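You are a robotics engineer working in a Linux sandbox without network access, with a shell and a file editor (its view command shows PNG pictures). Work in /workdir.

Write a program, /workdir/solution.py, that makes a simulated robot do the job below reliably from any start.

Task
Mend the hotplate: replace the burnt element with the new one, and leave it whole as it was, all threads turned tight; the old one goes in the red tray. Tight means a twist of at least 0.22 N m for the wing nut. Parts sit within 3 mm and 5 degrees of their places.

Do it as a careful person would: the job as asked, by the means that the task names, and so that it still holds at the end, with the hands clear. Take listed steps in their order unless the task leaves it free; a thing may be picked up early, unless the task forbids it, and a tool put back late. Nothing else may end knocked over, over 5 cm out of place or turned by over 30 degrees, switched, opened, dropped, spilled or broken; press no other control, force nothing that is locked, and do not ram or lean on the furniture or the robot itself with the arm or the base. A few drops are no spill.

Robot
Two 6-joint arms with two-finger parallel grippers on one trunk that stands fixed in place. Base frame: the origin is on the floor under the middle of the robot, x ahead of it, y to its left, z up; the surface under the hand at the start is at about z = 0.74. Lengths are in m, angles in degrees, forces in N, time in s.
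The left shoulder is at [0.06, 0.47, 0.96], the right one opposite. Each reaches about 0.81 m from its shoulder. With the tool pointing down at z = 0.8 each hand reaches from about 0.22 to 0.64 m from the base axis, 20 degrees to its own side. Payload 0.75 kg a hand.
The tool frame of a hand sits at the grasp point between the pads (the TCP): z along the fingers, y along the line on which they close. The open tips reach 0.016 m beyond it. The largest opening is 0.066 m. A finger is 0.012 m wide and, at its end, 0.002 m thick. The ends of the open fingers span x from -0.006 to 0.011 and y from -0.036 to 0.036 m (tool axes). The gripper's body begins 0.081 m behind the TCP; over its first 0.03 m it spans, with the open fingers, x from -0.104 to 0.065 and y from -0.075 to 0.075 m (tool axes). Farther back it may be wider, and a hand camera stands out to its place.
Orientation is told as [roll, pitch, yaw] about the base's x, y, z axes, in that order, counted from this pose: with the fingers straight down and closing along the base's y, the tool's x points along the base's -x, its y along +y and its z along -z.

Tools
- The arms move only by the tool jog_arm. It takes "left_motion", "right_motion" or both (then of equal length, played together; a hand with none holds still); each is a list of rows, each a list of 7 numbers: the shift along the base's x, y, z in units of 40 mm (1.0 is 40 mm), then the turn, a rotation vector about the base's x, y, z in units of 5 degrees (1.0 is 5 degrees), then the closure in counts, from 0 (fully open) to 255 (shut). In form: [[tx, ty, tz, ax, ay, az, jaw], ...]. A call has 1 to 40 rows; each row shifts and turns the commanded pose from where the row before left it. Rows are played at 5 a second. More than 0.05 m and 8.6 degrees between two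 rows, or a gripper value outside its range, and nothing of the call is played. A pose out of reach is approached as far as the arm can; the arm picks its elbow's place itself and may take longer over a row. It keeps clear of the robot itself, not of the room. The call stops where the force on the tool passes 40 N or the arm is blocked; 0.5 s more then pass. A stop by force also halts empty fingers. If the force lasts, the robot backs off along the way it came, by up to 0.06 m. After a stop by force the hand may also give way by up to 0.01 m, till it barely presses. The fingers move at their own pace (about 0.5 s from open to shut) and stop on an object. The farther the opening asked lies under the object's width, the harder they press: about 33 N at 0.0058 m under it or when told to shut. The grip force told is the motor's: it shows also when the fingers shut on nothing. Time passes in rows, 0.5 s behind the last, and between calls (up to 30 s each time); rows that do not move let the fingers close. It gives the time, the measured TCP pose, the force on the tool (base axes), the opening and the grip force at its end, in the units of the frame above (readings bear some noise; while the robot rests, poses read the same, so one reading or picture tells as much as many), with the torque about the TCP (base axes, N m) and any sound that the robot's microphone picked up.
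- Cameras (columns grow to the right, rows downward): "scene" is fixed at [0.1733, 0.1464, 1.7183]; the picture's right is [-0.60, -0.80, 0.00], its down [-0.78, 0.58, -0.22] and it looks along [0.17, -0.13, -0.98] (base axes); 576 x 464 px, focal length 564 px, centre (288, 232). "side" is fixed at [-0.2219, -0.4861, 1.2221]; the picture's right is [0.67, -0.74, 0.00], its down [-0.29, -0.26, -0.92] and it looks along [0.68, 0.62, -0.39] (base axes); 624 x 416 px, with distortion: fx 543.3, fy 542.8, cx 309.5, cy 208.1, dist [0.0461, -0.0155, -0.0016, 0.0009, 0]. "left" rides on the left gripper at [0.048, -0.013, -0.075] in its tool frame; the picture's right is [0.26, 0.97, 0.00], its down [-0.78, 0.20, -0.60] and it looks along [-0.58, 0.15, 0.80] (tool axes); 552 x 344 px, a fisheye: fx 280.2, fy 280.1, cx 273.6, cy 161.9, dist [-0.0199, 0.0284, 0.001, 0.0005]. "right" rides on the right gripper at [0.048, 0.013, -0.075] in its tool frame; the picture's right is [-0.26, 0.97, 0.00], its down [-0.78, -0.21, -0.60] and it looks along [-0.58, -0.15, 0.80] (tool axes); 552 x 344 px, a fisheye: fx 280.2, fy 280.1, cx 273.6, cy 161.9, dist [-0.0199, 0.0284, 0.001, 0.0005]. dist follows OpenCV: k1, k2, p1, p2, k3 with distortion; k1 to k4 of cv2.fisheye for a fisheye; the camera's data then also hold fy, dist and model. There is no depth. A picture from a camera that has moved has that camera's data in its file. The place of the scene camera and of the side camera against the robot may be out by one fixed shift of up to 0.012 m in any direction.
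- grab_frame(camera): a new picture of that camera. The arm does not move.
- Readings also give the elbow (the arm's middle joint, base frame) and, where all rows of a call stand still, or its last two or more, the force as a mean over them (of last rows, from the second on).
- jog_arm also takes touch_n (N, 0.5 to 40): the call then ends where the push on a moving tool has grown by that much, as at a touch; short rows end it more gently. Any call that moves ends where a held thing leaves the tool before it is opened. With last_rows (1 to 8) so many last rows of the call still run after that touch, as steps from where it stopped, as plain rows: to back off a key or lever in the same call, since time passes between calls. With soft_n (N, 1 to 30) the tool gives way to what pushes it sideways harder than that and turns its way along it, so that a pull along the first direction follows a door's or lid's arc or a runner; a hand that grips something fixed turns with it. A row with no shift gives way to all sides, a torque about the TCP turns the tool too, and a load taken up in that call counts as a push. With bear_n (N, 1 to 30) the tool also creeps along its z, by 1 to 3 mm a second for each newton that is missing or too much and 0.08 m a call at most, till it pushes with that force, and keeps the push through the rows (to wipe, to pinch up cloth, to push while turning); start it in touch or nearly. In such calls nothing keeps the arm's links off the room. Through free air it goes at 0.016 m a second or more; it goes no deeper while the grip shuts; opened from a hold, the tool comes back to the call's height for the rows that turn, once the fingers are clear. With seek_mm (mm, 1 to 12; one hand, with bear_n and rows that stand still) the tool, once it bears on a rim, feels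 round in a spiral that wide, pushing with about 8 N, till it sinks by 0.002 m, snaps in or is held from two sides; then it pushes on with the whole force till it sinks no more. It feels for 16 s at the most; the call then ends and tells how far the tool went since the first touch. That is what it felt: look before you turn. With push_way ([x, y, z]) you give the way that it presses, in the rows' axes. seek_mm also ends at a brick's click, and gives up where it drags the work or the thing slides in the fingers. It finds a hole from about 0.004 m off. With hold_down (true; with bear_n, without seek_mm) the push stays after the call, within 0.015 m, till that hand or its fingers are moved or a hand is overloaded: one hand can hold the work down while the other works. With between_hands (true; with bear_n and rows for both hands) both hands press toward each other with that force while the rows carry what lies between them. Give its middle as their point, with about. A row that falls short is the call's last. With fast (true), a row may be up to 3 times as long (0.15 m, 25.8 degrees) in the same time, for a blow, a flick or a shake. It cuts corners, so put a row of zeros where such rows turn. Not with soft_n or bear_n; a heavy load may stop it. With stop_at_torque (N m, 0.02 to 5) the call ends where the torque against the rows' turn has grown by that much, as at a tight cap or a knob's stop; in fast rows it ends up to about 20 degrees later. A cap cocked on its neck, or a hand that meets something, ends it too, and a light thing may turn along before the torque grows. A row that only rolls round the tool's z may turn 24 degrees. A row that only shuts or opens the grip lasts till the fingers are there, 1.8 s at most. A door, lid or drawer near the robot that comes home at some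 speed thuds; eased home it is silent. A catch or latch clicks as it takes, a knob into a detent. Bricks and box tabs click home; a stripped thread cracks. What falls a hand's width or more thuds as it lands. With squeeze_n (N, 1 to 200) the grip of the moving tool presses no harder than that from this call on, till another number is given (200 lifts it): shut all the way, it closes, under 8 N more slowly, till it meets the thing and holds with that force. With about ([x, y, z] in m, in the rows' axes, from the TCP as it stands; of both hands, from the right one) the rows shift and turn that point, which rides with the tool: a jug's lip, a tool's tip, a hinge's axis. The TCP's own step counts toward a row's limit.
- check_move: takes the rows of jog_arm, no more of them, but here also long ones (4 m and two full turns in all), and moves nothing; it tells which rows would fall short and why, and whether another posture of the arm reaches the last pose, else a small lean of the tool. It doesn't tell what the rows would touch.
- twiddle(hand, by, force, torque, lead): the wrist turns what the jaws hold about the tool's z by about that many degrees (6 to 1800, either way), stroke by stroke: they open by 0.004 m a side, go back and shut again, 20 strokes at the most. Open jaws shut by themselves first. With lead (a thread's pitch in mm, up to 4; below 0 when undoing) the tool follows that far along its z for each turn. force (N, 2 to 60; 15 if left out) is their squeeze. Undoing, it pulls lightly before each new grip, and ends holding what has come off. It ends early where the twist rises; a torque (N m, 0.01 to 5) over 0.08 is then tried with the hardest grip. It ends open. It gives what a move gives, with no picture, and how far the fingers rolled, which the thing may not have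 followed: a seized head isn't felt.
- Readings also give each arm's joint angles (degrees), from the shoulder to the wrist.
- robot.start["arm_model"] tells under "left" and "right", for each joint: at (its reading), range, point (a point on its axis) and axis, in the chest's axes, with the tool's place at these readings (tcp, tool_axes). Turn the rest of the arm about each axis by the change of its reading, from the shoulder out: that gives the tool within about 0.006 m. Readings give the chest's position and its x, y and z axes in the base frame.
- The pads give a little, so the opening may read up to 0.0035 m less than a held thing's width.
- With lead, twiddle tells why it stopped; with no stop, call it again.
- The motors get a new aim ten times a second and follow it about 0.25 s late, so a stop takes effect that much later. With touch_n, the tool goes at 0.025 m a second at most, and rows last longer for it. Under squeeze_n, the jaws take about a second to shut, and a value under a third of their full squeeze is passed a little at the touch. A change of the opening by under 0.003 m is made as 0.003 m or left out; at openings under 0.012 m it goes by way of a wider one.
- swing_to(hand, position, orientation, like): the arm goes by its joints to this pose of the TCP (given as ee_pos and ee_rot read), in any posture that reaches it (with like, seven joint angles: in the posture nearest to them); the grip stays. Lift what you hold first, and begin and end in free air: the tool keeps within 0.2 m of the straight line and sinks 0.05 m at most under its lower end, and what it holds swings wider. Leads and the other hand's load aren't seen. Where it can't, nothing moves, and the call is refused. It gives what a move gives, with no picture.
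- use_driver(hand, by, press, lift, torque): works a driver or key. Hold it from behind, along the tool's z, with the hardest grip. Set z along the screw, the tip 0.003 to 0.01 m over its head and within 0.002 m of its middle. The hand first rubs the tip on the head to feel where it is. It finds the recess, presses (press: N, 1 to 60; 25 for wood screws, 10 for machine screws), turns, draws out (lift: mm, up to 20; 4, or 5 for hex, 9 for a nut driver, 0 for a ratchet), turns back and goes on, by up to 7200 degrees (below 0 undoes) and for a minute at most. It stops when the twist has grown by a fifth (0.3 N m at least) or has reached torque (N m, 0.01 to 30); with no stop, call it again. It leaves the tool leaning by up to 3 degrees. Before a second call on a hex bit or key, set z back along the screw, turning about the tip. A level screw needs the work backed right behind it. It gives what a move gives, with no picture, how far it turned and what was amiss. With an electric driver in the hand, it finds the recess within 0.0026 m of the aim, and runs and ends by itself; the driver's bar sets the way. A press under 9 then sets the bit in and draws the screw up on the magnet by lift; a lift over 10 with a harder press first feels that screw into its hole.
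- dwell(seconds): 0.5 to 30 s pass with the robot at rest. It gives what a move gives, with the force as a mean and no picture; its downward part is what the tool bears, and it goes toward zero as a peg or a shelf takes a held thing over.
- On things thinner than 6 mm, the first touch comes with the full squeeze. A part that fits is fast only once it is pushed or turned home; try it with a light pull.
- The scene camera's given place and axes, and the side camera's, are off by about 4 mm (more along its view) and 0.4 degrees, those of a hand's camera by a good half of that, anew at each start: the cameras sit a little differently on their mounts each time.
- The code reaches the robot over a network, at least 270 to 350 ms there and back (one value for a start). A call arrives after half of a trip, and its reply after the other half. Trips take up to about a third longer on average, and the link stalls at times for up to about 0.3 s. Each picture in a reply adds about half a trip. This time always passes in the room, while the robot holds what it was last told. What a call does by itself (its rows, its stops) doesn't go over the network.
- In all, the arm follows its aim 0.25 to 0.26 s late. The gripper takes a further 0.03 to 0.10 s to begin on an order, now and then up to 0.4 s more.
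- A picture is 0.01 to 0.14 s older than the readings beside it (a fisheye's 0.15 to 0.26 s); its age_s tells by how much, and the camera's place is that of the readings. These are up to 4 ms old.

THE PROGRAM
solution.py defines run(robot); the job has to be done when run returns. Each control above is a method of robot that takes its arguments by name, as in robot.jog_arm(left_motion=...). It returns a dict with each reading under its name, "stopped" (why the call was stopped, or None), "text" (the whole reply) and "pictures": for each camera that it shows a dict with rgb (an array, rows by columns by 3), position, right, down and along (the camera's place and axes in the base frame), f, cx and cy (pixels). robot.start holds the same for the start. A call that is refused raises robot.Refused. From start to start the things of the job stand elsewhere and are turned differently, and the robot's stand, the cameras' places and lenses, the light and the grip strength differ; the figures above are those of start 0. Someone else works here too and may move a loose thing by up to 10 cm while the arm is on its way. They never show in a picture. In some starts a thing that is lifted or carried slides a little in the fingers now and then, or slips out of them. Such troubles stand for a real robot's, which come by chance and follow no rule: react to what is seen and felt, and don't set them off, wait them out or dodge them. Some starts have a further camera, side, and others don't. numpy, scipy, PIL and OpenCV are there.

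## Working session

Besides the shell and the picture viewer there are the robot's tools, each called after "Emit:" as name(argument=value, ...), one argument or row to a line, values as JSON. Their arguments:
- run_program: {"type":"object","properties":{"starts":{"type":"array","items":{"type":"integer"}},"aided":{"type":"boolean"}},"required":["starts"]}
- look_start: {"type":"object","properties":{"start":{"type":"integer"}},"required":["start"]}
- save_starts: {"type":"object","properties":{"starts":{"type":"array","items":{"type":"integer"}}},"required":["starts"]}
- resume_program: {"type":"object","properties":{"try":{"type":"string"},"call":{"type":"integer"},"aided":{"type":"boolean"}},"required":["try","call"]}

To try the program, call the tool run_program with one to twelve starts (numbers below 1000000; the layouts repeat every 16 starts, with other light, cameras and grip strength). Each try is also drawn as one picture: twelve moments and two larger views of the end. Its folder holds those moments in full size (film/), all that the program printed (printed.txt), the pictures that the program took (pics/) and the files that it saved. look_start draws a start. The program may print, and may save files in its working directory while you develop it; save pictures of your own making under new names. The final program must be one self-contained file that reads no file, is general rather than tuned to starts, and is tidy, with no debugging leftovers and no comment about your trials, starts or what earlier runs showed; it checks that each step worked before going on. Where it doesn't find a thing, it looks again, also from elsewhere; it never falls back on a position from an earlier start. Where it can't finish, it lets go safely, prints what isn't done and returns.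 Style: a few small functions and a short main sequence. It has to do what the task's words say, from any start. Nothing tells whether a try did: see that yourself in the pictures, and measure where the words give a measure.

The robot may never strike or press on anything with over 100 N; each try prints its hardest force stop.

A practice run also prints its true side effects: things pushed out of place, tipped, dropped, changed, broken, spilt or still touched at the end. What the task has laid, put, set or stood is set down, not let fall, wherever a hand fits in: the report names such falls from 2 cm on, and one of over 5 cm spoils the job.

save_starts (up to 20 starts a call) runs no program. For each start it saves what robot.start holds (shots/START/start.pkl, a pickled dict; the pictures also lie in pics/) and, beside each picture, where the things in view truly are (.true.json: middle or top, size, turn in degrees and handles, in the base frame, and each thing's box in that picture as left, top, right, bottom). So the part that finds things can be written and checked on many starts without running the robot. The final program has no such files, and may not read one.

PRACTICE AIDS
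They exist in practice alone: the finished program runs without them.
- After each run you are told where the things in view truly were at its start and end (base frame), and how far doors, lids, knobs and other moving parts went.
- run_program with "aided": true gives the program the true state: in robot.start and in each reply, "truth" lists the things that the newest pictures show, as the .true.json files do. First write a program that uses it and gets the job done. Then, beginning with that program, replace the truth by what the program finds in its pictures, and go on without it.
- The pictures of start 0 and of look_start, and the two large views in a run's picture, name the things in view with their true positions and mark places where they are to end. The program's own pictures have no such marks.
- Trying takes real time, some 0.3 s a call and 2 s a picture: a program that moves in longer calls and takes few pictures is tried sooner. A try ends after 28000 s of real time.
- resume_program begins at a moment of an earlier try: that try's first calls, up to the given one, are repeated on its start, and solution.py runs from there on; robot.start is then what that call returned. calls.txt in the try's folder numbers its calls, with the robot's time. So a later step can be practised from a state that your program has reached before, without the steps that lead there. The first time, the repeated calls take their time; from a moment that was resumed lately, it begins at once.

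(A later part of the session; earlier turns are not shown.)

```bash
cd /workdir && cut -c1-190 runs/010_start0/printed.txt | grep -v "^   loc" | sed "s/('wing nut', //g; s/('hotplate'.*//" | head -150
```

```text
   refit cover 0.94 244 -1.49 0.77 -2.22 -0.09 0.36 0.70
   at (-64.5 250.8 -40.2 | lean 0.4 0.1 yaw 0.7)
   TRUTH [('plate cover', [0.327, 0.431, 0.769], -90.0, 0), 
   refit cover 0.84 234 0.64 -0.14 -0.47 0.03 0.15 -0.02
   at (-63.8 250.6 -40.7 | lean 0.5 0.1 yaw 0.7)
   TRUTH [('plate cover', [0.327, 0.431, 0.769], -90.0, 0), 
[488.8 #246] settled 2 e 0.25 bias -0.09 0.18 -0.12 0.00 0.00 0.00 (-63.0 250.6 28.3 | lean 0.5 -0.1 yaw 0.8) F 5.7 -0.9 0.5 M -0.01 0.12 0.02 w 46.4 q6 9.4 
   refit cover 0.79 220 -0.53 0.20 -0.17 -0.07 -0.01 -0.03
   at (-64.4 250.8 -40.9 | lean 0.5 0.1 yaw 0.6) hold (-0.3 -0.1 68.9 | lean -0.2 -0.2 yaw 0.5)
   TRUTH [('plate cover', [0.326, 0.432, 0.77], -90.0, 0), 
   refit cover 0.79 218 0.50 0.04 0.06 -0.07 -0.54 0.04
   at (-67.3 252.1 -24.8 | lean 0.8 -0.0 yaw 0.9) hold (-0.9 -0.2 69.0 | lean -0.8 -0.3 yaw 0.4)
   TRUTH [('plate cover', [0.324, 0.433, 0.785], -89.0, 0), 
[497.3 #251] over (-0.8 2.1 110.9 | lean 1.0 -0.5 yaw 0.8) F -8.7 6.9 -2.7 M -0.18 -0.19 0.01 w 27.2 q6 41.9 
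   refit cover 0.82 217 0.55 0.12 -0.05 0.12 -0.38 0.06
   at (-0.5 2.6 41.8 | lean -0.2 -0.4 yaw 0.4) hold (-1.2 -0.1 69.0 | lean -1.1 -0.1 yaw 0.4)
   TRUTH [('plate cover', [0.39, 0.183, 0.851], -90.0, 0), 
   refit cover 0.83 217 1.05 -0.26 0.20 -0.10 -0.10 -0.13
   at (-0.2 0.5 26.6 | lean 0.0 0.1 yaw 0.1) hold (-1.2 -0.1 68.9 | lean -1.1 -0.2 yaw 0.3)
   TRUTH [('plate cover', [0.389, 0.182, 0.835], -90.0, 0), 
[503.3 #256] settled 2 e 0.46 bias -0.01 0.14 -0.13 0.00 0.00 0.00 (0.6 -0.1 95.6 | lean 1.0 0.0 yaw 0.4) F 4.4 -3.7 -4.9 M 0.14 0.28 -0.07 w 27.2 q6 41.4 
   refit cover 0.83 217 -0.04 0.70 -0.25 0.11 0.01 -0.02
   at (0.5 0.4 26.4 | lean -0.1 0.1 yaw 0.1) hold (-1.2 -0.1 68.9 | lean -1.1 -0.2 yaw 0.3)
   TRUTH [('plate cover', [0.39, 0.181, 0.836], -90.0, 0), 
== checkpoint over at call 257
[506.3 #258] force 0 left -24.4 (0.5 0.4 24.4 | lean 1.1 -0.2 yaw 0.3) F -0.6 1.5 0.0 M -0.01 0.02 0.00 w 27.2 q6 41.4 
[507.7 #259] force 0 left -20.9 (0.1 0.5 20.9 | lean 1.1 -0.2 yaw 0.4) F 2.0 -1.1 1.5 M 0.17 0.22 -0.03 w 27.2 q6 41.4 
[509.2 #260] force 0 left -16.5 (0.3 0.6 16.5 | lean 1.2 -0.3 yaw 0.3) F -0.8 0.1 1.1 M 0.21 0.21 -0.02 w 27.2 q6 41.4 
[510.8 #261] force 0 left -12.5 (0.7 0.3 12.5 | lean 1.1 -0.2 yaw 0.4) F 1.3 0.1 1.3 M 0.19 0.23 0.01 w 27.2 q6 41.4 
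[512.2 #262] force 0 left -9.3 (0.6 0.2 9.3 | lean 1.0 -0.2 yaw 0.3) F 0.9 -2.7 1.0 M 0.20 0.21 -0.01 w 27.2 q6 41.3 
[513.6 #263] force 0 left -6.3 (0.2 0.3 6.3 | lean 1.1 -0.2 yaw 0.2) F 1.0 -1.0 0.9 M 0.21 0.19 -0.06 w 27.2 q6 41.3 
[515.1 #264] force 0 left -2.3 (0.5 0.0 2.3 | lean 1.2 -0.2 yaw 0.2) F 0.2 -1.1 0.8 M 0.20 0.22 -0.04 w 27.2 q6 41.2 
[516.7 #265] force 0 left -0.4 (0.9 -0.3 0.4 | lean 1.1 -0.2 yaw 0.2) F 0.9 0.1 4.4 M 0.53 0.23 0.00 w 27.2 q6 41.2 
[518.1 #266] force 5 left -0.3 (1.0 -0.2 0.3 | lean 1.1 -0.1 yaw 0.3) F -1.6 1.9 10.2 M 0.20 0.15 -0.02 w 27.2 q6 41.2 
[519.7 #267] force 9 left -0.2 (1.2 -0.4 0.2 | lean 1.0 -0.1 yaw 0.3) F -1.8 1.9 16.0 M 0.22 0.03 -0.08 w 27.2 q6 41.2 
0.00021814285712307147
   refit cover 0.74 167 -0.55 0.65 0.92 0.23 -0.05 0.08
   at (0.9 0.2 -0.9 | lean -0.2 -0.1 yaw 0.0) hold (-1.4 0.2 68.7 | lean -1.3 0.1 yaw 0.3)
   TRUTH [('plate cover', [0.39, 0.181, 0.808], -90.0, 0), 
   refit cover 0.73 120 0.52 0.99 2.21 1.25 1.14 0.10
   at (0.1 1.9 -4.2 | lean 1.2 -1.7 yaw 0.1)
   TRUTH [('plate cover', [0.39, 0.181, 0.808], -90.0, 0), 
== checkpoint covered at call 271
   refit nut 0.99 131 0.58 1.38 -0.29 -0.02 -0.05 0.14
   at (59.3 142.4 -0.2 | lean 0.7 0.3 yaw 0.8)
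   TRUTH [[0.449, 0.323, 0.763], -89.0, 0), [0.389, 0.321, 0.763], -89.0, 0), 
   refit nut 0.91 129 0.01 -0.25 -0.51 0.04 0.07 -0.17
   at (59.4 142.2 -0.7 | lean 0.7 0.3 yaw 0.6)
   TRUTH [[0.449, 0.323, 0.763], -89.0, 0), [0.389, 0.321, 0.763], -89.0, 0), 
[542.2 #283] settled 8 e 0.20 bias -0.07 0.14 0.02 0.00 0.00 0.00 (59.9 142.4 23.8 | lean 1.2 0.2 yaw 1.0) F -1.1 1.9 -4.7 M -0.04 -0.02 0.03 w 52.2 q6 21.5 
   refit nut 0.8 129 0.56 -0.64 -0.25 -0.39 0.88 -0.08
   at (59.9 141.5 -1.0 | lean 1.6 0.6 yaw 0.5) hold (-0.1 0.1 25.6 | lean 0.4 -0.1 yaw 0.5)
   TRUTH [[0.45, 0.322, 0.763], -89.0, 0), [0.389, 0.321, 0.763], -89.0, 0), 
   refit nut 0.8 129 -0.06 0.26 -0.05 -0.62 0.01 -0.14
   at (0.3 70.2 79.0 | lean 0.4 0.4 yaw -20.0) hold (-0.2 0.0 25.6 | lean -0.0 -0.4 yaw 0.8)
   TRUTH [[0.389, 0.251, 0.843], -110.0, 1), [0.389, 0.321, 0.763], -89.0, 0), 
   refit nut 0.83 129 0.18 0.28 0.17 -0.25 0.19 -0.26
   at (0.3 69.7 67.3 | lean 0.2 0.4 yaw -20.4) hold (-0.1 -0.0 25.5 | lean 0.0 -0.7 yaw 1.1)
   TRUTH [[0.389, 0.25, 0.831], -110.0, 1), [0.389, 0.321, 0.763], -89.0, 0), 
[554.9 #292] settled 3 e 0.21 bias 0.04 0.18 -0.18 0.04 0.11 0.04 (-0.3 67.6 90.3 | lean -0.4 -0.3 yaw -18.9) F -2.6 0.7 -5.0 M -0.06 -0.21 -0.01 w 36.8 q6 16.5 
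   refit nut 0.85 131 0.36 0.60 0.09 0.11 0.06 -0.09
   at (0.3 68.3 65.0 | lean -0.1 0.2 yaw -20.1) hold (-0.1 -0.0 25.5 | lean 0.1 -0.7 yaw 1.1)
   TRUTH [[0.389, 0.248, 0.829], -109.0, 2), [0.389, 0.321, 0.763], -89.0, 0), 
[557.7 #294] force 0 left -14.1 (-0.3 -0.1 14.1 | lean -0.2 -0.4 yaw -18.9) F -2.4 2.0 2.2 M -0.01 -0.02 -0.03 w 36.8 q6 16.4 
[559.1 #295] force 0 left -12.0 (0.2 -0.1 12.0 | lean -0.1 -0.5 yaw -19.0) F 0.2 0.9 3.6 M 0.17 0.24 -0.02 w 36.8 q6 16.4 
[560.6 #296] force 0 left -10.2 (0.2 0.1 10.2 | lean -0.1 -0.5 yaw -19.0) F 0.5 0.2 4.3 M 0.16 0.26 0.03 w 36.8 q6 16.4 
[562.0 #297] force 0 left -7.9 (0.6 0.1 7.9 | lean -0.2 -0.4 yaw -18.9) F 0.5 0.5 4.4 M 0.16 0.27 0.03 w 36.8 q6 16.4 
[563.4 #298] force 0 left -6.2 (0.7 -0.0 6.2 | lean -0.3 -0.4 yaw -18.9) F 1.1 -0.7 4.1 M 0.20 0.20 0.00 w 36.8 q6 16.4 
[564.8 #299] force 1 left -4.5 (0.6 0.1 4.5 | lean -0.3 -0.4 yaw -19.0) F 2.2 -0.1 4.3 M 0.17 0.22 -0.04 w 36.8 q6 16.4 
[566.2 #300] force 0 left -2.1 (0.6 0.5 2.1 | lean -0.2 -0.5 yaw -19.0) F 0.5 1.7 7.0 M 0.10 0.28 -0.04 w 36.8 q6 16.4 
[567.6 #301] force 5 left -2.1 (0.7 0.5 2.1 | lean -0.2 -0.5 yaw -19.0) F -1.0 1.9 12.5 M 0.15 0.34 -0.06 w 36.8 q6 16.4 
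0.0020742378966955854
   refit nut 0.85 130 -0.78 -0.03 -0.04 -0.44 1.38 -0.42
   at (-0.1 68.4 50.0 | lean 1.5 0.5 yaw -20.5) hold (0.2 -0.3 25.6 | lean 1.4 -1.6 yaw 1.3)
   TRUTH [[0.39, 0.249, 0.814], -109.0, 0), [0.389, 0.321, 0.763], -89.0, 0), 
== checkpoint on0.068 at call 302
[570.4 #303] stroke 0 (-0.1 67.9 75.4 | lean -0.4 -0.5 yaw -50.0) F 1.1 2.7 14.6 M 0.13 0.35 0.05 w 36.8 q6 -14.3 
   refit nut 0.91 128 0.34 0.56 0.21 0.15 0.49 -0.31
   at (0.3 68.6 50.1 | lean 0.5 -0.1 yaw -50.4)
   TRUTH [[0.39, 0.249, 0.814], -140.0, 0), [0.389, 0.321, 0.763], -89.0, 0), 
[583.8 #313] settled 8 e 0.35 bias 0.11 0.26 -0.22 -0.02 0.09 0.02 (0.5 68.1 75.2 | lean 0.6 -0.3 yaw -50.5) F -8.5 5.3 1.8 M -0.10 -0.18 0.01 w 51.8 q6 -15.7 
[589.8 #314] stroke 1 (-0.6 68.5 74.4 | lean 1.1 -0.6 yaw -49.5) F -5.1 2.5 4.8 M 0.29 0.27 0.07 w 36.8 q6 -14.7 
   refit nut 0.91 129 0.40 0.62 0.08 0.14 0.44 1.08
   at (0.4 68.6 49.6 | lean 0.4 -0.1 yaw -48.4)
   TRUTH [[0.39, 0.249, 0.813], 42.0, 0), [0.389, 0.321, 0.763], -89.0, 0), 
[597.8 #320] settled 4 e 0.09 bias 0.04 -0.17 -0.19 -0.21 0.22 0.26 (0.6 68.6 74.8 | lean 0.2 -0.1 yaw -48.6) F -2.9 2.5 -2.4 M 0.02 -0.04 -0.08 w 51.8 q6 -13.9 
[603.8 #321] stroke 2 (-0.7 68.7 75.3 | lean 0.5 -0.3 yaw -49.1) F -2.7 0.5 -0.3 M 0.29 0.27 0.13 w 36.8 q6 -14.4 
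   refit nut 0.95 129 0.53 0.42 -0.20 0.10 0.71 0.27
   at (0.5 68.4 48.8 | lean 0.7 -0.1 yaw -48.8)
   TRUTH [[0.39, 0.249, 0.813], -138.0, 0), [0.389, 0.321, 0.763], -89.0, 0), 
[613.2 #328] settled 5 e 0.25 bias 0.08 0.15 -0.14 -0.13 0.21 0.19 (0.9 68.6 74.3 | lean 0.8 -0.3 yaw -48.7) F -3.7 2.5 -2.8 M -0.05 -0.24 0.01 w 51.8 q6 -14.1 
[619.2 #329] stroke 3 (-0.5 68.6 74.7 | lean 1.0 -0.5 yaw -49.1) F -4.8 3.5 0.6 M 0.21 -0.03 0.08 w 36.8 q6 -14.4 
   refit nut 0.91 129 0.49 0.52 0.11 0.18 0.53 0.24
   at (0.5 68.5 48.2 | lean 0.5 -0.2 yaw -48.9)
   TRUTH [[0.39, 0.249, 0.812], 41.0, 0), [0.389, 0.321, 0.763], -89.0, 0), 
[631.3 #338] settled 7 e 0.35 bias -0.11 -0.37 0.09 0.08 -0.02 0.02 (0.4 68.4 72.4 | lean 0.5 -0.5 yaw -48.6) F 2.8 -2.9 -6.1 M -0.07 -0.22 0.01 w 51.8 q6 -13.6 
[636.9 #339] stroke 4 (-0.1 68.0 74.2 | lean 0.6 -0.1 yaw -49.8) F 5.4 -4.9 0.0 M 0.20 0.11 0.05 w 36.8 q6 -15.2 
[643.1 #340] stroke 5 (0.0 68.0 74.6 | lean 0.6 -0.0 yaw -49.7) F 4.4 -4.5 0.0 M 0.28 0.15 0.03 w 36.8 q6 -15.2 
[649.3 #341] stroke 6 (-0.6 68.1 74.6 | lean 0.5 0.0 yaw -49.5) F -2.9 0.6 -3.4 M 0.01 -0.45 0.11 w 36.8 q6 -15.0 
   refit nut 0.91 129 0.42 0.51 0.31 0.11 0.60 1.99
   at (0.4 68.5 46.7 | lean 0.6 -0.1 yaw -47.5)
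   TRUTH [[0.39, 0.249, 0.81], -137.0, 0), [0.389, 0.321, 0.763], -89.0, 0), 
[658.7 #348] settled 5 e 0.41 bias 0.18 0.10 0.02 -0.05 -0.12 0.14 (0.9 68.8 71.0 | lean 0.4 -0.2 yaw -47.4) F 4.7 -2.0 0.2 M 0.07 -0.01 -0.02 w 51.8 q6 -12.7 
[664.7 #349] stroke 7 (-0.0 67.7 70.2 | lean 0.2 -0.2 yaw -49.6) F 3.2 -2.7 -0.2 M 0.21 -0.20 0.02 w 36.8 q6 -14.7 
[670.9 #350] stroke 8 (0.3 67.3 69.9 | lean 0.2 0.0 yaw -49.6) F -0.9 -1.0 0.1 M -0.12 -0.41 0.12 w 36.8 q6 -14.8 
[677.1 #351] stroke 9 (0.1 67.7 69.5 | lean 0.2 0.0 yaw -49.8) F -1.0 1.5 -0.1 M -0.08 -0.29 0.05 w 36.8 q6 -15.1 
   refit nut 0.89 129 0.33 0.66 -0.16 -0.01 0.38 2.03
   at (0.3 68.7 44.6 | lean 0.4 0.0 yaw -47.7)
   TRUTH [[0.39, 0.249, 0.808], 43.0, 0), [0.389, 0.321, 0.763], -89.0, 0), 
[682.3 #355] settled 2 e 0.27 bias 0.05 0.07 0.03 -0.05 -0.09 0.20 (0.6 68.4 69.4 | lean 0.4 0.3 yaw -47.9) F 4.1 -2.0 -1.1 M 0.13 0.06 -0.06 w 51.8 q6 -13.5 
[688.3 #356] stroke 10 (-0.8 68.7 68.6 | lean 0.4 0.4 yaw -48.5) F -3.0 1.0 -1.6 M 0.01 0.09 0.12 w 36.8 q6 -14.3 
   refit nut 0.91 127 0.43 0.67 0.17 0.19 0.55 0.95
   at (0.4 68.7 44.2 | lean 0.6 -0.2 yaw -47.5)
   TRUTH [[0.39, 0.249, 0.808], -137.0, 0), [0.389, 0.321, 0.763], -89.0, 0), 
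[695.0 #361] settled 3 e 0.29 bias 0.09 0.07 0.12 -0.14 0.04 0.18 (0.5 68.9 68.4 | lean 0.7 -0.2 yaw -47.3) F 4.4 -2.1 -0.5 M -0.09 -0.18 0.01 w 51.8 q6 -12.9 
== checkpoint low0.068 at call 361
[699.2 #362] gripped (-1.2 69.3 67.1 | lean 0.6 -0.4 yaw 132.6) F 5.0 -3.1 2.7 M 0.23 0.26 -0.02 w 36.8 q6 167.3 
[700.6 #363] tight (-1.2 69.3 67.2 | lean 0.7 -0.4 yaw 129.3) F 1.6 -1.2 -0.1 M 0.03 -0.09 0.07 w 36.8 q6 164.0 
[702.0 #364] tight (-1.0 69.4 67.3 | lean 0.6 -0.5 yaw 125.1) F 2.0 -1.8 0.2 M 0.17 0.06 0.05 w 36.8 q6 160.0 
[703.4 #365] tight (-0.9 69.5 67.2 | lean 0.6 -0.5 yaw 121.4) F 2.7 0.2 0.7 M 0.15 0.11 0.10 w 36.8 q6 156.2 
[704.8 #366] tight (-0.8 69.5 67.2 | lean 0.5 -0.5 yaw 117.1) F 3.4 -1.7 0.9 M 0.16 0.10 0.07 w 36.8 q6 152.0 
[706.2 #367] tight (-0.8 69.5 67.2 | lean 0.5 -0.5 yaw 113.2) F 3.6 -0.8 -0.1 M 0.14 0.14 0.12 w 36.8 q6 148.1 
[707.6 #368] tight (-0.7 69.6 67.2 | lean 0.5 -0.5 yaw 109.4) F 3.2 -1.0 -0.2 M 0.17 0.18 0.08 w 36.8 q6 144.3 
[709.0 #369] tight (-0.5 70.0 67.3 | lean 0.5 -0.3 yaw 104.7) F 2.2 -2.0 0.9 M 0.24 -0.16 0.01 w 36.8 q6 139.4 
[710.4 #370] tight (-0.4 70.0 67.3 | lean 0.5 -0.3 yaw 101.3) F 7.1 -2.8 -0.1 M 0.16 0.25 0.04 w 36.8 q6 136.0 
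[711.8 #371] tight (-0.3 70.0 67.2 | lean 0.4 -0.3 yaw 96.9) F 6.9 -2.6 0.5 M 0.15 0.29 0.09 w 36.8 q6 131.7 
[713.2 #372] tight (-0.2 70.1 67.2 | lean 0.4 -0.3 yaw 93.4) F 6.2 -3.7 0.1 M 0.16 0.27 0.06 w 36.8 q6 128.1 
[714.6 #373] tight (-0.1 70.1 67.2 | lean 0.3 -0.3 yaw 89.3) F 6.3 -3.3 0.8 M 0.12 0.20 0.05 w 36.8 q6 124.1 
[716.0 #374] tight (0.1 69.8 66.9 | lean 0.4 -0.1 yaw 85.0) F 2.2 -0.5 -0.1 M -0.09 -0.18 0.10 w 36.8 q6 119.4 
[717.4 #375] tight (0.1 69.8 66.9 | lean 0.4 -0.1 yaw 81.0) F 1.9 -0.4 0.0 M -0.05 -0.16 0.04 w 36.8 q6 115.5 
[718.8 #376] tight (0.2 69.8 66.9 | lean 0.4 -0.1 yaw 77.0) F 2.3 -0.6 0.3 M -0.01 -0.07 0.08 w 36.8 q6 111.5 
[720.1 #377] tight (0.3 69.8 66.9 | lean 0.3 -0.1 yaw 73.2) F 1.8 0.4 0.0 M -0.10 -0.21 0.12 w 36.8 q6 107.7 
[721.5 #378] tight (0.4 69.8 66.9 | lean 0.3 -0.1 yaw 69.4) F 1.1 0.0 -1.9 M -0.16 -0.27 0.16 w 36.8 q6 103.9 
[722.9 #379] tight (0.4 69.8 66.9 | lean 0.4 0.1 yaw 64.9) F 3.1 -2.0 0.3 M -0.04 -0.03 0.02 w 36.8 q6 99.1 
[724.3 #380] tight (0.5 69.7 66.9 | lean 0.4 -0.0 yaw 61.2) F 0.8 0.1 -2.0 M -0.08 -0.13 0.10 w 36.8 q6 95.4 
[725.7 #381] tight (0.5 69.7 66.9 | lean 0.4 0.0 yaw 57.3) F 4.6 -2.7 -0.5 M 0.02 0.03 0.10 w 36.8 q6 91.6 
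[727.1 #382] tight (0.4 69.6 67.0 | lean 0.4 0.1 yaw 53.4) F 7.5 -2.5 -0.2 M 0.13 0.27 0.09 w 36.8 q6 87.7 
[728.5 #383] tight (0.5 69.5 67.0 | lean 0.4 0.0 yaw 49.4) F 4.9 -2.4 -2.2 M 0.02 -0.06 0.12 w 36.8 q6 83.7 
[729.9 #384] tight (0.5 69.4 67.0 | lean 0.3 -0.0 yaw 45.4) F 3.7 -1.2 -2.2 M -0.06 0.01 0.13 w 36.8 q6 79.8 
[731.3 #385] tight (0.6 69.4 67.0 | lean 0.3 0.0 yaw 41.4) F 5.5 -2.7 -1.2 M 0.08 0.14 0.09 w 36.8 q6 75.8 
[732.7 #386] tight (0.7 69.2 67.1 | lean 0.4 0.1 yaw 36.9) F 2.9 -1.0 -1.8 M 0.07 -0.25 0.05 w 36.8 q6 71.1 
[734.1 #387] tight (0.7 69.3 67.0 | lean 0.4 0.2 yaw 33.4) F 3.4 -1.7 -1.1 M 0.01 -0.05 0.11 w 36.8 q6 67.6 
[735.5 #388] tight (0.7 69.1 67.0 | lean 0.4 0.2 yaw 29.3) F 3.2 -1.8 -1.7 M -0.03 -0.12 0.10 w 36.8 q6 63.4 
[736.9 #389] tight (0.9 68.9 67.1 | lean 0.4 0.2 yaw 25.4) F 5.9 -2.4 -0.6 M 0.12 0.04 0.12 w 36.8 q6 59.6 
[738.3 #390] tight (0.9 68.8 67.2 | lean 0.3 0.1 yaw 21.2) F 3.2 -1.7 -2.2 M 0.02 -0.14 0.11 w 36.8 q6 55.5 
[739.7 #391] tight (0.9 68.7 67.1 | lean 0.4 0.2 yaw 17.1) F 1.0 -0.2 -3.6 M -0.19 -0.40 0.10 w 36.8 q6 51.2 
[741.3 #392] tight (0.8 68.7 67.1 | lean 0.5 0.3 yaw 13.2) F 8.6 -4.7 -0.7 M 0.22 0.23 0.08 w 36.8 q6 47.3 
[742.7 #393] tight (0.9 68.5 67.1 | lean 0.4 0.3 yaw 9.1) F 8.5 -4.8 -0.7 M 0.27 0.21 0.07 w 36.8 q6 43.3 
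[744.1 #394] tight (0.9 68.4 67.1 | lean 0.4 0.3 yaw 5.1) F 8.1 -4.7 -0.8 M 0.12 0.09 0.11 w 36.8 q6 39.3 
[745.5 #395] tight (0.8 68.6 67.0 | lean 0.4 0.3 yaw 1.2) F -0.1 -0.9 -2.2 M -0.05 -0.37 0.10 w 36.8 q6 35.4 
```

```bash
cd /workdir && ls src dev runs && wc -l src/*.py dev/*.py
```

```text
dev:
build.py
calib.py
crop.py
grid.py
lib.py
log.py
models.py
mont.py
summ.py
x1.py
x2.py
x3.py
x4.py
x5.py
x6.py
x7.py
xh.py

runs:
002_start0
003_start1
003_start14
003_start3
004_start0
005_start0
006_start1
006_start2
007_start0
008_start0
009_start0
010_start0

src:
a_geom.py
b_shape.py
c_view.py
d_parts.py
e_hand.py
   68 src/a_geom.py
   67 src/b_shape.py
  163 src/c_view.py
   34 src/d_parts.py
  239 src/e_hand.py
    7 dev/build.py
   50 dev/calib.py
   15 dev/crop.py
   21 dev/grid.py
   29 dev/lib.py
   42 dev/log.py
   30 dev/models.py
   12 dev/mont.py
   17 dev/summ.py
   24 dev/x1.py
   54 dev/x2.py
   28 dev/x3.py
   74 dev/x4.py
   24 dev/x5.py
   22 dev/x6.py
   50 dev/x7.py
   15 dev/xh.py
 1085 total
```

```bash
cd /workdir && cat src/a_geom.py src/b_shape.py src/c_view.py
```

```text
import time

import cv2
import numpy as np
from scipy.spatial import ConvexHull
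from scipy.spatial.transform import Rotation

MM = 0.001


# ---------------------------------------------------------------- poses (4 x 4 matrices; metres and degrees)

def pose(xyz=(0, 0, 0), turn=(0, 0, 0)):
    """The pose at xyz, turned by a rotation vector."""
    matrix = np.eye(4)
    matrix[:3, :3] = cv2.Rodrigues(np.radians(np.array(turn, float)))[0]
    matrix[:3, 3] = xyz
    return matrix


def at(x=0.0, y=0.0, z=0.0, yaw=0.0):
    return pose((x, y, z), (0, 0, yaw))


def inv(matrix):
    return np.linalg.inv(matrix)


def carry(matrix, points):
    return np.asarray(points) @ matrix[:3, :3].T + matrix[:3, 3]


def turn_of(matrix):
    return Rotation.from_matrix(matrix[:3, :3]).as_rotvec(degrees=True)


def yaw_of(matrix):
    return np.degrees(np.arctan2(matrix[1, 0], matrix[0, 0]))


def tilt_of(matrix):
    return np.degrees(np.arccos(np.clip(matrix[2, 2], -1, 1)))


def wrap(angle, period=360):
    return (angle + period / 2) % period - period / 2


def unit(vectors):
    return vectors / np.maximum(np.linalg.norm(vectors, axis=-1, keepdims=True), 1e-12)


def gap(goal, now):
    """Shift and turn, along the base's axes, from one pose to another."""
    return np.concatenate([goal[:3, 3] - now[:3, 3], turn_of(goal @ inv(now))])


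def nudged(place, twist):
    result = pose(turn=twist[3:]) @ place
    result[:3, 3] = place[:3, 3] + twist[:3]
    return result


def raised(place, height):
    return at(z=height) @ place


DOWN = pose(turn=(0, 180, 0))


# ---------------------------------------------------------------- shapes: painted convex pieces, sized in mm

PAINT = dict(board=(115, 115, 112), steel=(122, 123, 121), teal=(58, 90, 102), label=(185, 170, 75),
             knob=(55, 44, 42), brass=(135, 105, 35), white=(195, 195, 182), scorched=(88, 70, 62),
             soot=(28, 25, 25), copper=(150, 85, 42), finger=(30, 30, 29), red=(150, 45, 40),
             hole=(75, 75, 72), mirror=(0, 0, 0))


class Shape:
    """Convex pieces, each given as (paint, corners), with sample points along their edges."""

    def __init__(self, pieces, spacing=2.0):
        self.pieces = pieces
        self.paint = np.array([PAINT[paint] for paint, _ in pieces], float)
        planes, samples = [], []
        for number, (_, corners) in enumerate(pieces):
            hull = ConvexHull(np.asarray(corners, float) * MM)
            planes.append(hull.equations[np.unique(hull.equations.round(6), axis=0, return_index=True)[1]])
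            for face, k in zip(*np.nonzero(hull.neighbors > np.arange(len(hull.neighbors))[:, None])):
                normals = hull.equations[[face, hull.neighbors[face, k]], :3]
                if normals[0] @ normals[1] < 0.9999:
                    a, b = hull.points[np.delete(hull.simplices[face], k)]
                    count = max(1, round(np.linalg.norm(b - a) / MM / spacing))
                    samples += [(*(a + (b - a) * (i + 0.5) / count), *unit(b - a), *normals.ravel(), number)
                                for i in range(count)]
        self.planes = np.vstack(planes).astype(np.float32)
        self.first = np.cumsum([0] + [len(p) for p in planes[:-1]])
        samples = np.array(samples)
        self.points, self.ways, self.piece = samples[:, :3], samples[:, 3:6], samples[:, 12].astype(int)
        self.normals = samples[:, 6:12].reshape(-1, 2, 3)

    def rim(self, eye):
        """Which samples lie on the outline of their piece, seen from eye."""
        facing = np.einsum('ijk,ik->ij', self.normals, eye - self.points) > 0
        return np.nonzero(facing[:, 0] != facing[:, 1])[0]

    def hit(self, eye, rays):
        """How far each ray goes till it meets a piece, and that piece's paint."""
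        slope = rays.astype(np.float32) @ self.planes[:, :3].T
        slope[np.abs(slope) < 1e-9] = 1e-9
        reach = -(self.planes[:, :3] @ eye + self.planes[:, 3]).astype(np.float32) / slope
        enter = np.maximum.reduceat(np.where(slope < 0, reach, 0), self.first, axis=1)
        leave = np.minimum.reduceat(np.where(slope > 0, reach, np.inf), self.first, axis=1)
        enter[enter >= leave] = np.inf
        return enter.min(axis=1), self.paint[enter.argmin(axis=1)]


def box(xs, ys, zs):
    return [(x, y, z) for x in xs for y in ys for z in zs]


def lathe(profile, x=0.0, y=0.0, sides=24):
    """Corners of a round piece from its (radius, height) profile."""
    angles = np.arange(sides) * 2 * np.pi / sides
    return [(x + r * np.cos(a), y + r * np.sin(a), z) for r, z in profile for a in angles]


def tube(path, radius):
    """Pieces of a round tube along a level path."""
    path = np.asarray(path, float)
    sideways = unit(np.cross((0, 0, 1), np.gradient(path, axis=0)))
    angles = np.arange(10) * np.pi / 5
    rings = [p + radius * (np.outer(np.cos(angles), s) + np.outer(np.sin(angles), (0, 0, 1)))
             for p, s in zip(path, sideways)]
    return [np.vstack(pair) for pair in zip(rings, rings[1:])]


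# ---------------------------------------------------------------- pictures

class View:
    """One picture with its lens; points and rays are in the camera's own frame."""

    def __init__(self, picture):
        self.rgb = np.asarray(picture['rgb'], np.float32)
        self.told = np.eye(4)
        self.told[:3] = np.column_stack([picture[k] for k in ('right', 'down', 'along', 'position')])
        self.told = pose(self.told[:3, 3], turn_of(self.told))
        self.focal = np.array([picture['f'], picture.get('fy', picture['f'])])
        self.centre = np.array([picture['cx'], picture['cy']])
        self.dist = np.array(picture.get('dist', np.zeros(5)), float)
        self.fisheye = picture.get('model') == 'fisheye'
        self.rgb *= self.balance()

    def balance(self):
        """Gains that give the grey surfaces the board's colour."""
        pixels = self.rgb[::4, ::4].reshape(-1, 3)
        pixels = pixels[(pixels.min(axis=1) > 55) & (pixels.max(axis=1) < 190)]
        grey = np.ones(3)
        for spread in (0.22, 0.12, 0.06):
            shares = pixels / grey
            near = pixels[np.abs(shares / shares.mean(axis=1, keepdims=True) - 1).max(axis=1) < spread]
            if len(near) < 100:
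                break
            grey = np.median(near, axis=0)
        return (PAINT['board'] / grey if grey[0] > 1 else grey).astype(np.float32)

    def bend(self, angles):
        """Distance from the picture's centre, in focal lengths, of rays at these angles off the axis."""
        if self.fisheye:
            return angles * np.polyval([*self.dist[::-1], 1], angles ** 2)
        flat = np.tan(np.minimum(angles, 1.0))
        return flat * np.polyval([*self.dist[[4, 1, 0]], 1], flat ** 2)

    def project(self, points):
        angles = np.arctan2(np.linalg.norm(points[..., :2], axis=-1), points[..., 2])
        return self.centre + self.focal * unit(points[..., :2]) * self.bend(angles)[..., None]

    def rays(self, pixels):
        flat = (pixels - self.centre) / self.focal
        table = np.linspace(0, 1.5 if self.fisheye else 1.0, 400)
        angles = np.interp(np.linalg.norm(flat, axis=-1), self.bend(table), table)[..., None]
        return np.concatenate([unit(flat) * np.sin(angles), np.cos(angles)], axis=-1)

    def inside(self, pixels, margin=3):
        within = ((pixels > margin) & (pixels < np.array(self.rgb.shape[1::-1]) - 1 - margin)).all(axis=-1)
        return within & (np.linalg.norm((pixels - self.centre) / self.focal, axis=-1) < 1.05)

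    def sample(self, pixels):
        return cv2.remap(self.rgb, pixels.astype(np.float32), None, cv2.INTER_LINEAR,
                         borderMode=cv2.BORDER_REPLICATE)


def first_hit(scene, rays):
    """Distance and paint of what each ray meets in a scene, a list of (shape, pose in the camera's frame)."""
    depth, paint = np.full(len(rays), np.inf), np.tile(np.array(PAINT['board'], float), (len(rays), 1))
    for shape, place in scene:
        reach, colour = shape.hit(inv(place)[:3, 3], rays @ place[:3, :3])
        nearer = reach < depth
        depth[nearer], paint[nearer] = reach[nearer], colour[nearer]
    return depth, paint


class Outline:
    """The visible outline of some shapes: points, the way out in the picture, and the change of colour there."""

    def __init__(self, view, shapes, others=(), most=700):
        points, ways, outs, paints = [], [], [], []
        for shape, place in shapes:
            rim = shape.rim(inv(place)[:3, 3])
            points.append(carry(place, shape.points[rim]))
            ways.append(shape.ways[rim] @ place[:3, :3].T)
            outs.append(shape.normals[rim].sum(axis=1) @ place[:3, :3].T)
            paints.append(shape.paint[shape.piece[rim]])
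        points, ways, outs, paints = map(np.vstack, (points, ways, outs, paints))
        keep = np.nonzero(view.inside(view.project(points)))[0]
        keep = keep[np.linspace(0, len(keep) - 1, min(len(keep), 2 * most)).astype(int)]
        points, ways, outs, paints = points[keep], ways[keep], outs[keep], paints[keep]
        pixels, far = view.project(points), np.linalg.norm(points, axis=1)
        across = unit(view.project(points + 1e-4 * ways) - pixels)[:, ::-1] * (1, -1)
        across *= np.sign(np.sum(across * (view.project(points + 1e-4 * outs) - pixels), axis=1))[:, None]
        scene = [*shapes, *others]
        near_in, paint_in = first_hit(scene, view.rays(pixels - 0.8 * across))
        near_out, paint_out = first_hit(scene, view.rays(pixels + 1.5 * across))
        same = (paint_out == paints).all(axis=1)
        seen = (paint_in == paints).all(axis=1) & (np.abs(near_in - far) < 0.008 + 0.02 * far)
        seen &= near_out > far + np.where(same, 0.008, -0.003 - 0.01 * far)
        seen &= ~same | (paints == PAINT['steel']).all(axis=1)
        seen &= paints.any(axis=1)
        paint_out[~paint_out.any(axis=1)] = PAINT['steel']
        self.points, self.across, step = points[seen], across[seen], (paints - paint_out)[seen]
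        self.plain = np.abs(step).max(axis=1, initial=0) < 15
        step[self.plain] = 30
        tint = step - 0.75 * step.mean(axis=1, keepdims=True)
        self.tint = tint / np.sum(tint * step, axis=1, keepdims=True)

    def edges(self, view, pixels, reach):
        """Offsets across the outline, and how strongly the expected change of colour shows at each."""
        offsets = np.arange(-reach - 1.5, reach + 1.6, 0.5)
        colours = view.sample(pixels[:, None] + offsets[:, None] * self.across[:, None])
        signal = np.einsum('ijk,ik->ij', colours, self.tint)
        drop = (signal[:, :-4] + signal[:, 1:-3] - signal[:, 3:-1] - signal[:, 4:]) / 2
        drop[self.plain] = np.abs(drop[self.plain])
        return offsets[2:-2], drop

    def match(self, view, pixels, reach):
        """Offset of the best edge within reach of each point, and a weight for it."""
        offsets, drop = self.edges(view, pixels, reach)
        peak = (drop[:, 1:-1] >= drop[:, :-2]) & (drop[:, 1:-1] > drop[:, 2:])
        merit = peak * np.tanh(2 * drop[:, 1:-1]) * np.exp(-(offsets[1:-1] / (reach + 1)) ** 2)
        best, rows = merit.argmax(axis=1) + 1, np.arange(len(drop))
        before, top, after = (drop[rows, best + k] for k in (-1, 0, 1))
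        fine = np.clip(0.25 * (after - before) / np.maximum(2 * top - before - after, 1e-6), -0.25, 0.25)
        weight = np.clip((top - 0.08) / 0.2, 0, 1) * peak[rows, best - 1]
        return offsets[best] + fine, weight * np.where(self.plain, 0.4, 1)


class Fit:
    """Moves shapes as one body till their outline lies on the picture's edges.

    Each column of spread is one way in which they may be off, in the frame pivot: three lengths, three angles.
    motion is the result in the camera's frame, share the part of the outline found, count its number of points.
    """

    def __init__(self, view, shapes, others, pivot, spread, reaches=(10, 6, 3, 2), begin=None):
        self.view, self.pivot = view, pivot
        self.spread = np.diag(spread) if np.ndim(spread) == 1 else spread
        self.amount = np.zeros(self.spread.shape[1]) if begin is None else begin
        self.sureness, self.share, self.count = np.eye(len(self.amount)), 0.0, 0
        for reach in reaches:
            outline = Outline(view, [(shape, self.motion @ place) for shape, place in shapes], others)
            self.share, self.count = 0.0, len(outline.points)
            if self.count < 8:
                break
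            points = carry(inv(self.motion), outline.points)
            for _ in range(3):
                self.improve(outline, points, reach)

    @property
    def motion(self):
        return self.moved(self.spread @ self.amount)

    def moved(self, twist):
        return self.pivot @ pose(twist[:3], twist[3:]) @ inv(self.pivot)

    def improve(self, outline, points, reach):
        twist, nudges = self.spread @ self.amount, np.array([1e-6] * 3 + [1e-3] * 3)
        pixels = self.view.project(carry(self.moved(twist), points))
        miss, weight = outline.match(self.view, pixels, reach)
        shifts = [self.view.project(carry(self.moved(twist + nudge), points)) - pixels for nudge in np.diag(nudges)]
        slope = np.sum(np.array(shifts) * outline.across, axis=2).T / nudges @ self.spread
        step = np.zeros(len(self.amount))
        for scale in (0.6, 0.4, 0.25):
            trust = weight / (1 + ((miss - slope @ step) / (scale * reach)) ** 2) ** 2 / (0.5 + 0.25 * reach) ** 2
            self.sureness = slope.T @ (trust[:, None] * slope) + np.eye(len(step))
            step = np.linalg.solve(self.sureness, slope.T @ (trust * miss) - self.amount)
        self.amount = self.amount + step
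        counted = np.where(outline.plain, 0.2, 1)
        self.share = np.sum(counted * (weight > 0.15) * (np.abs(miss - slope @ step) < 1.0)) / counted.sum()
```

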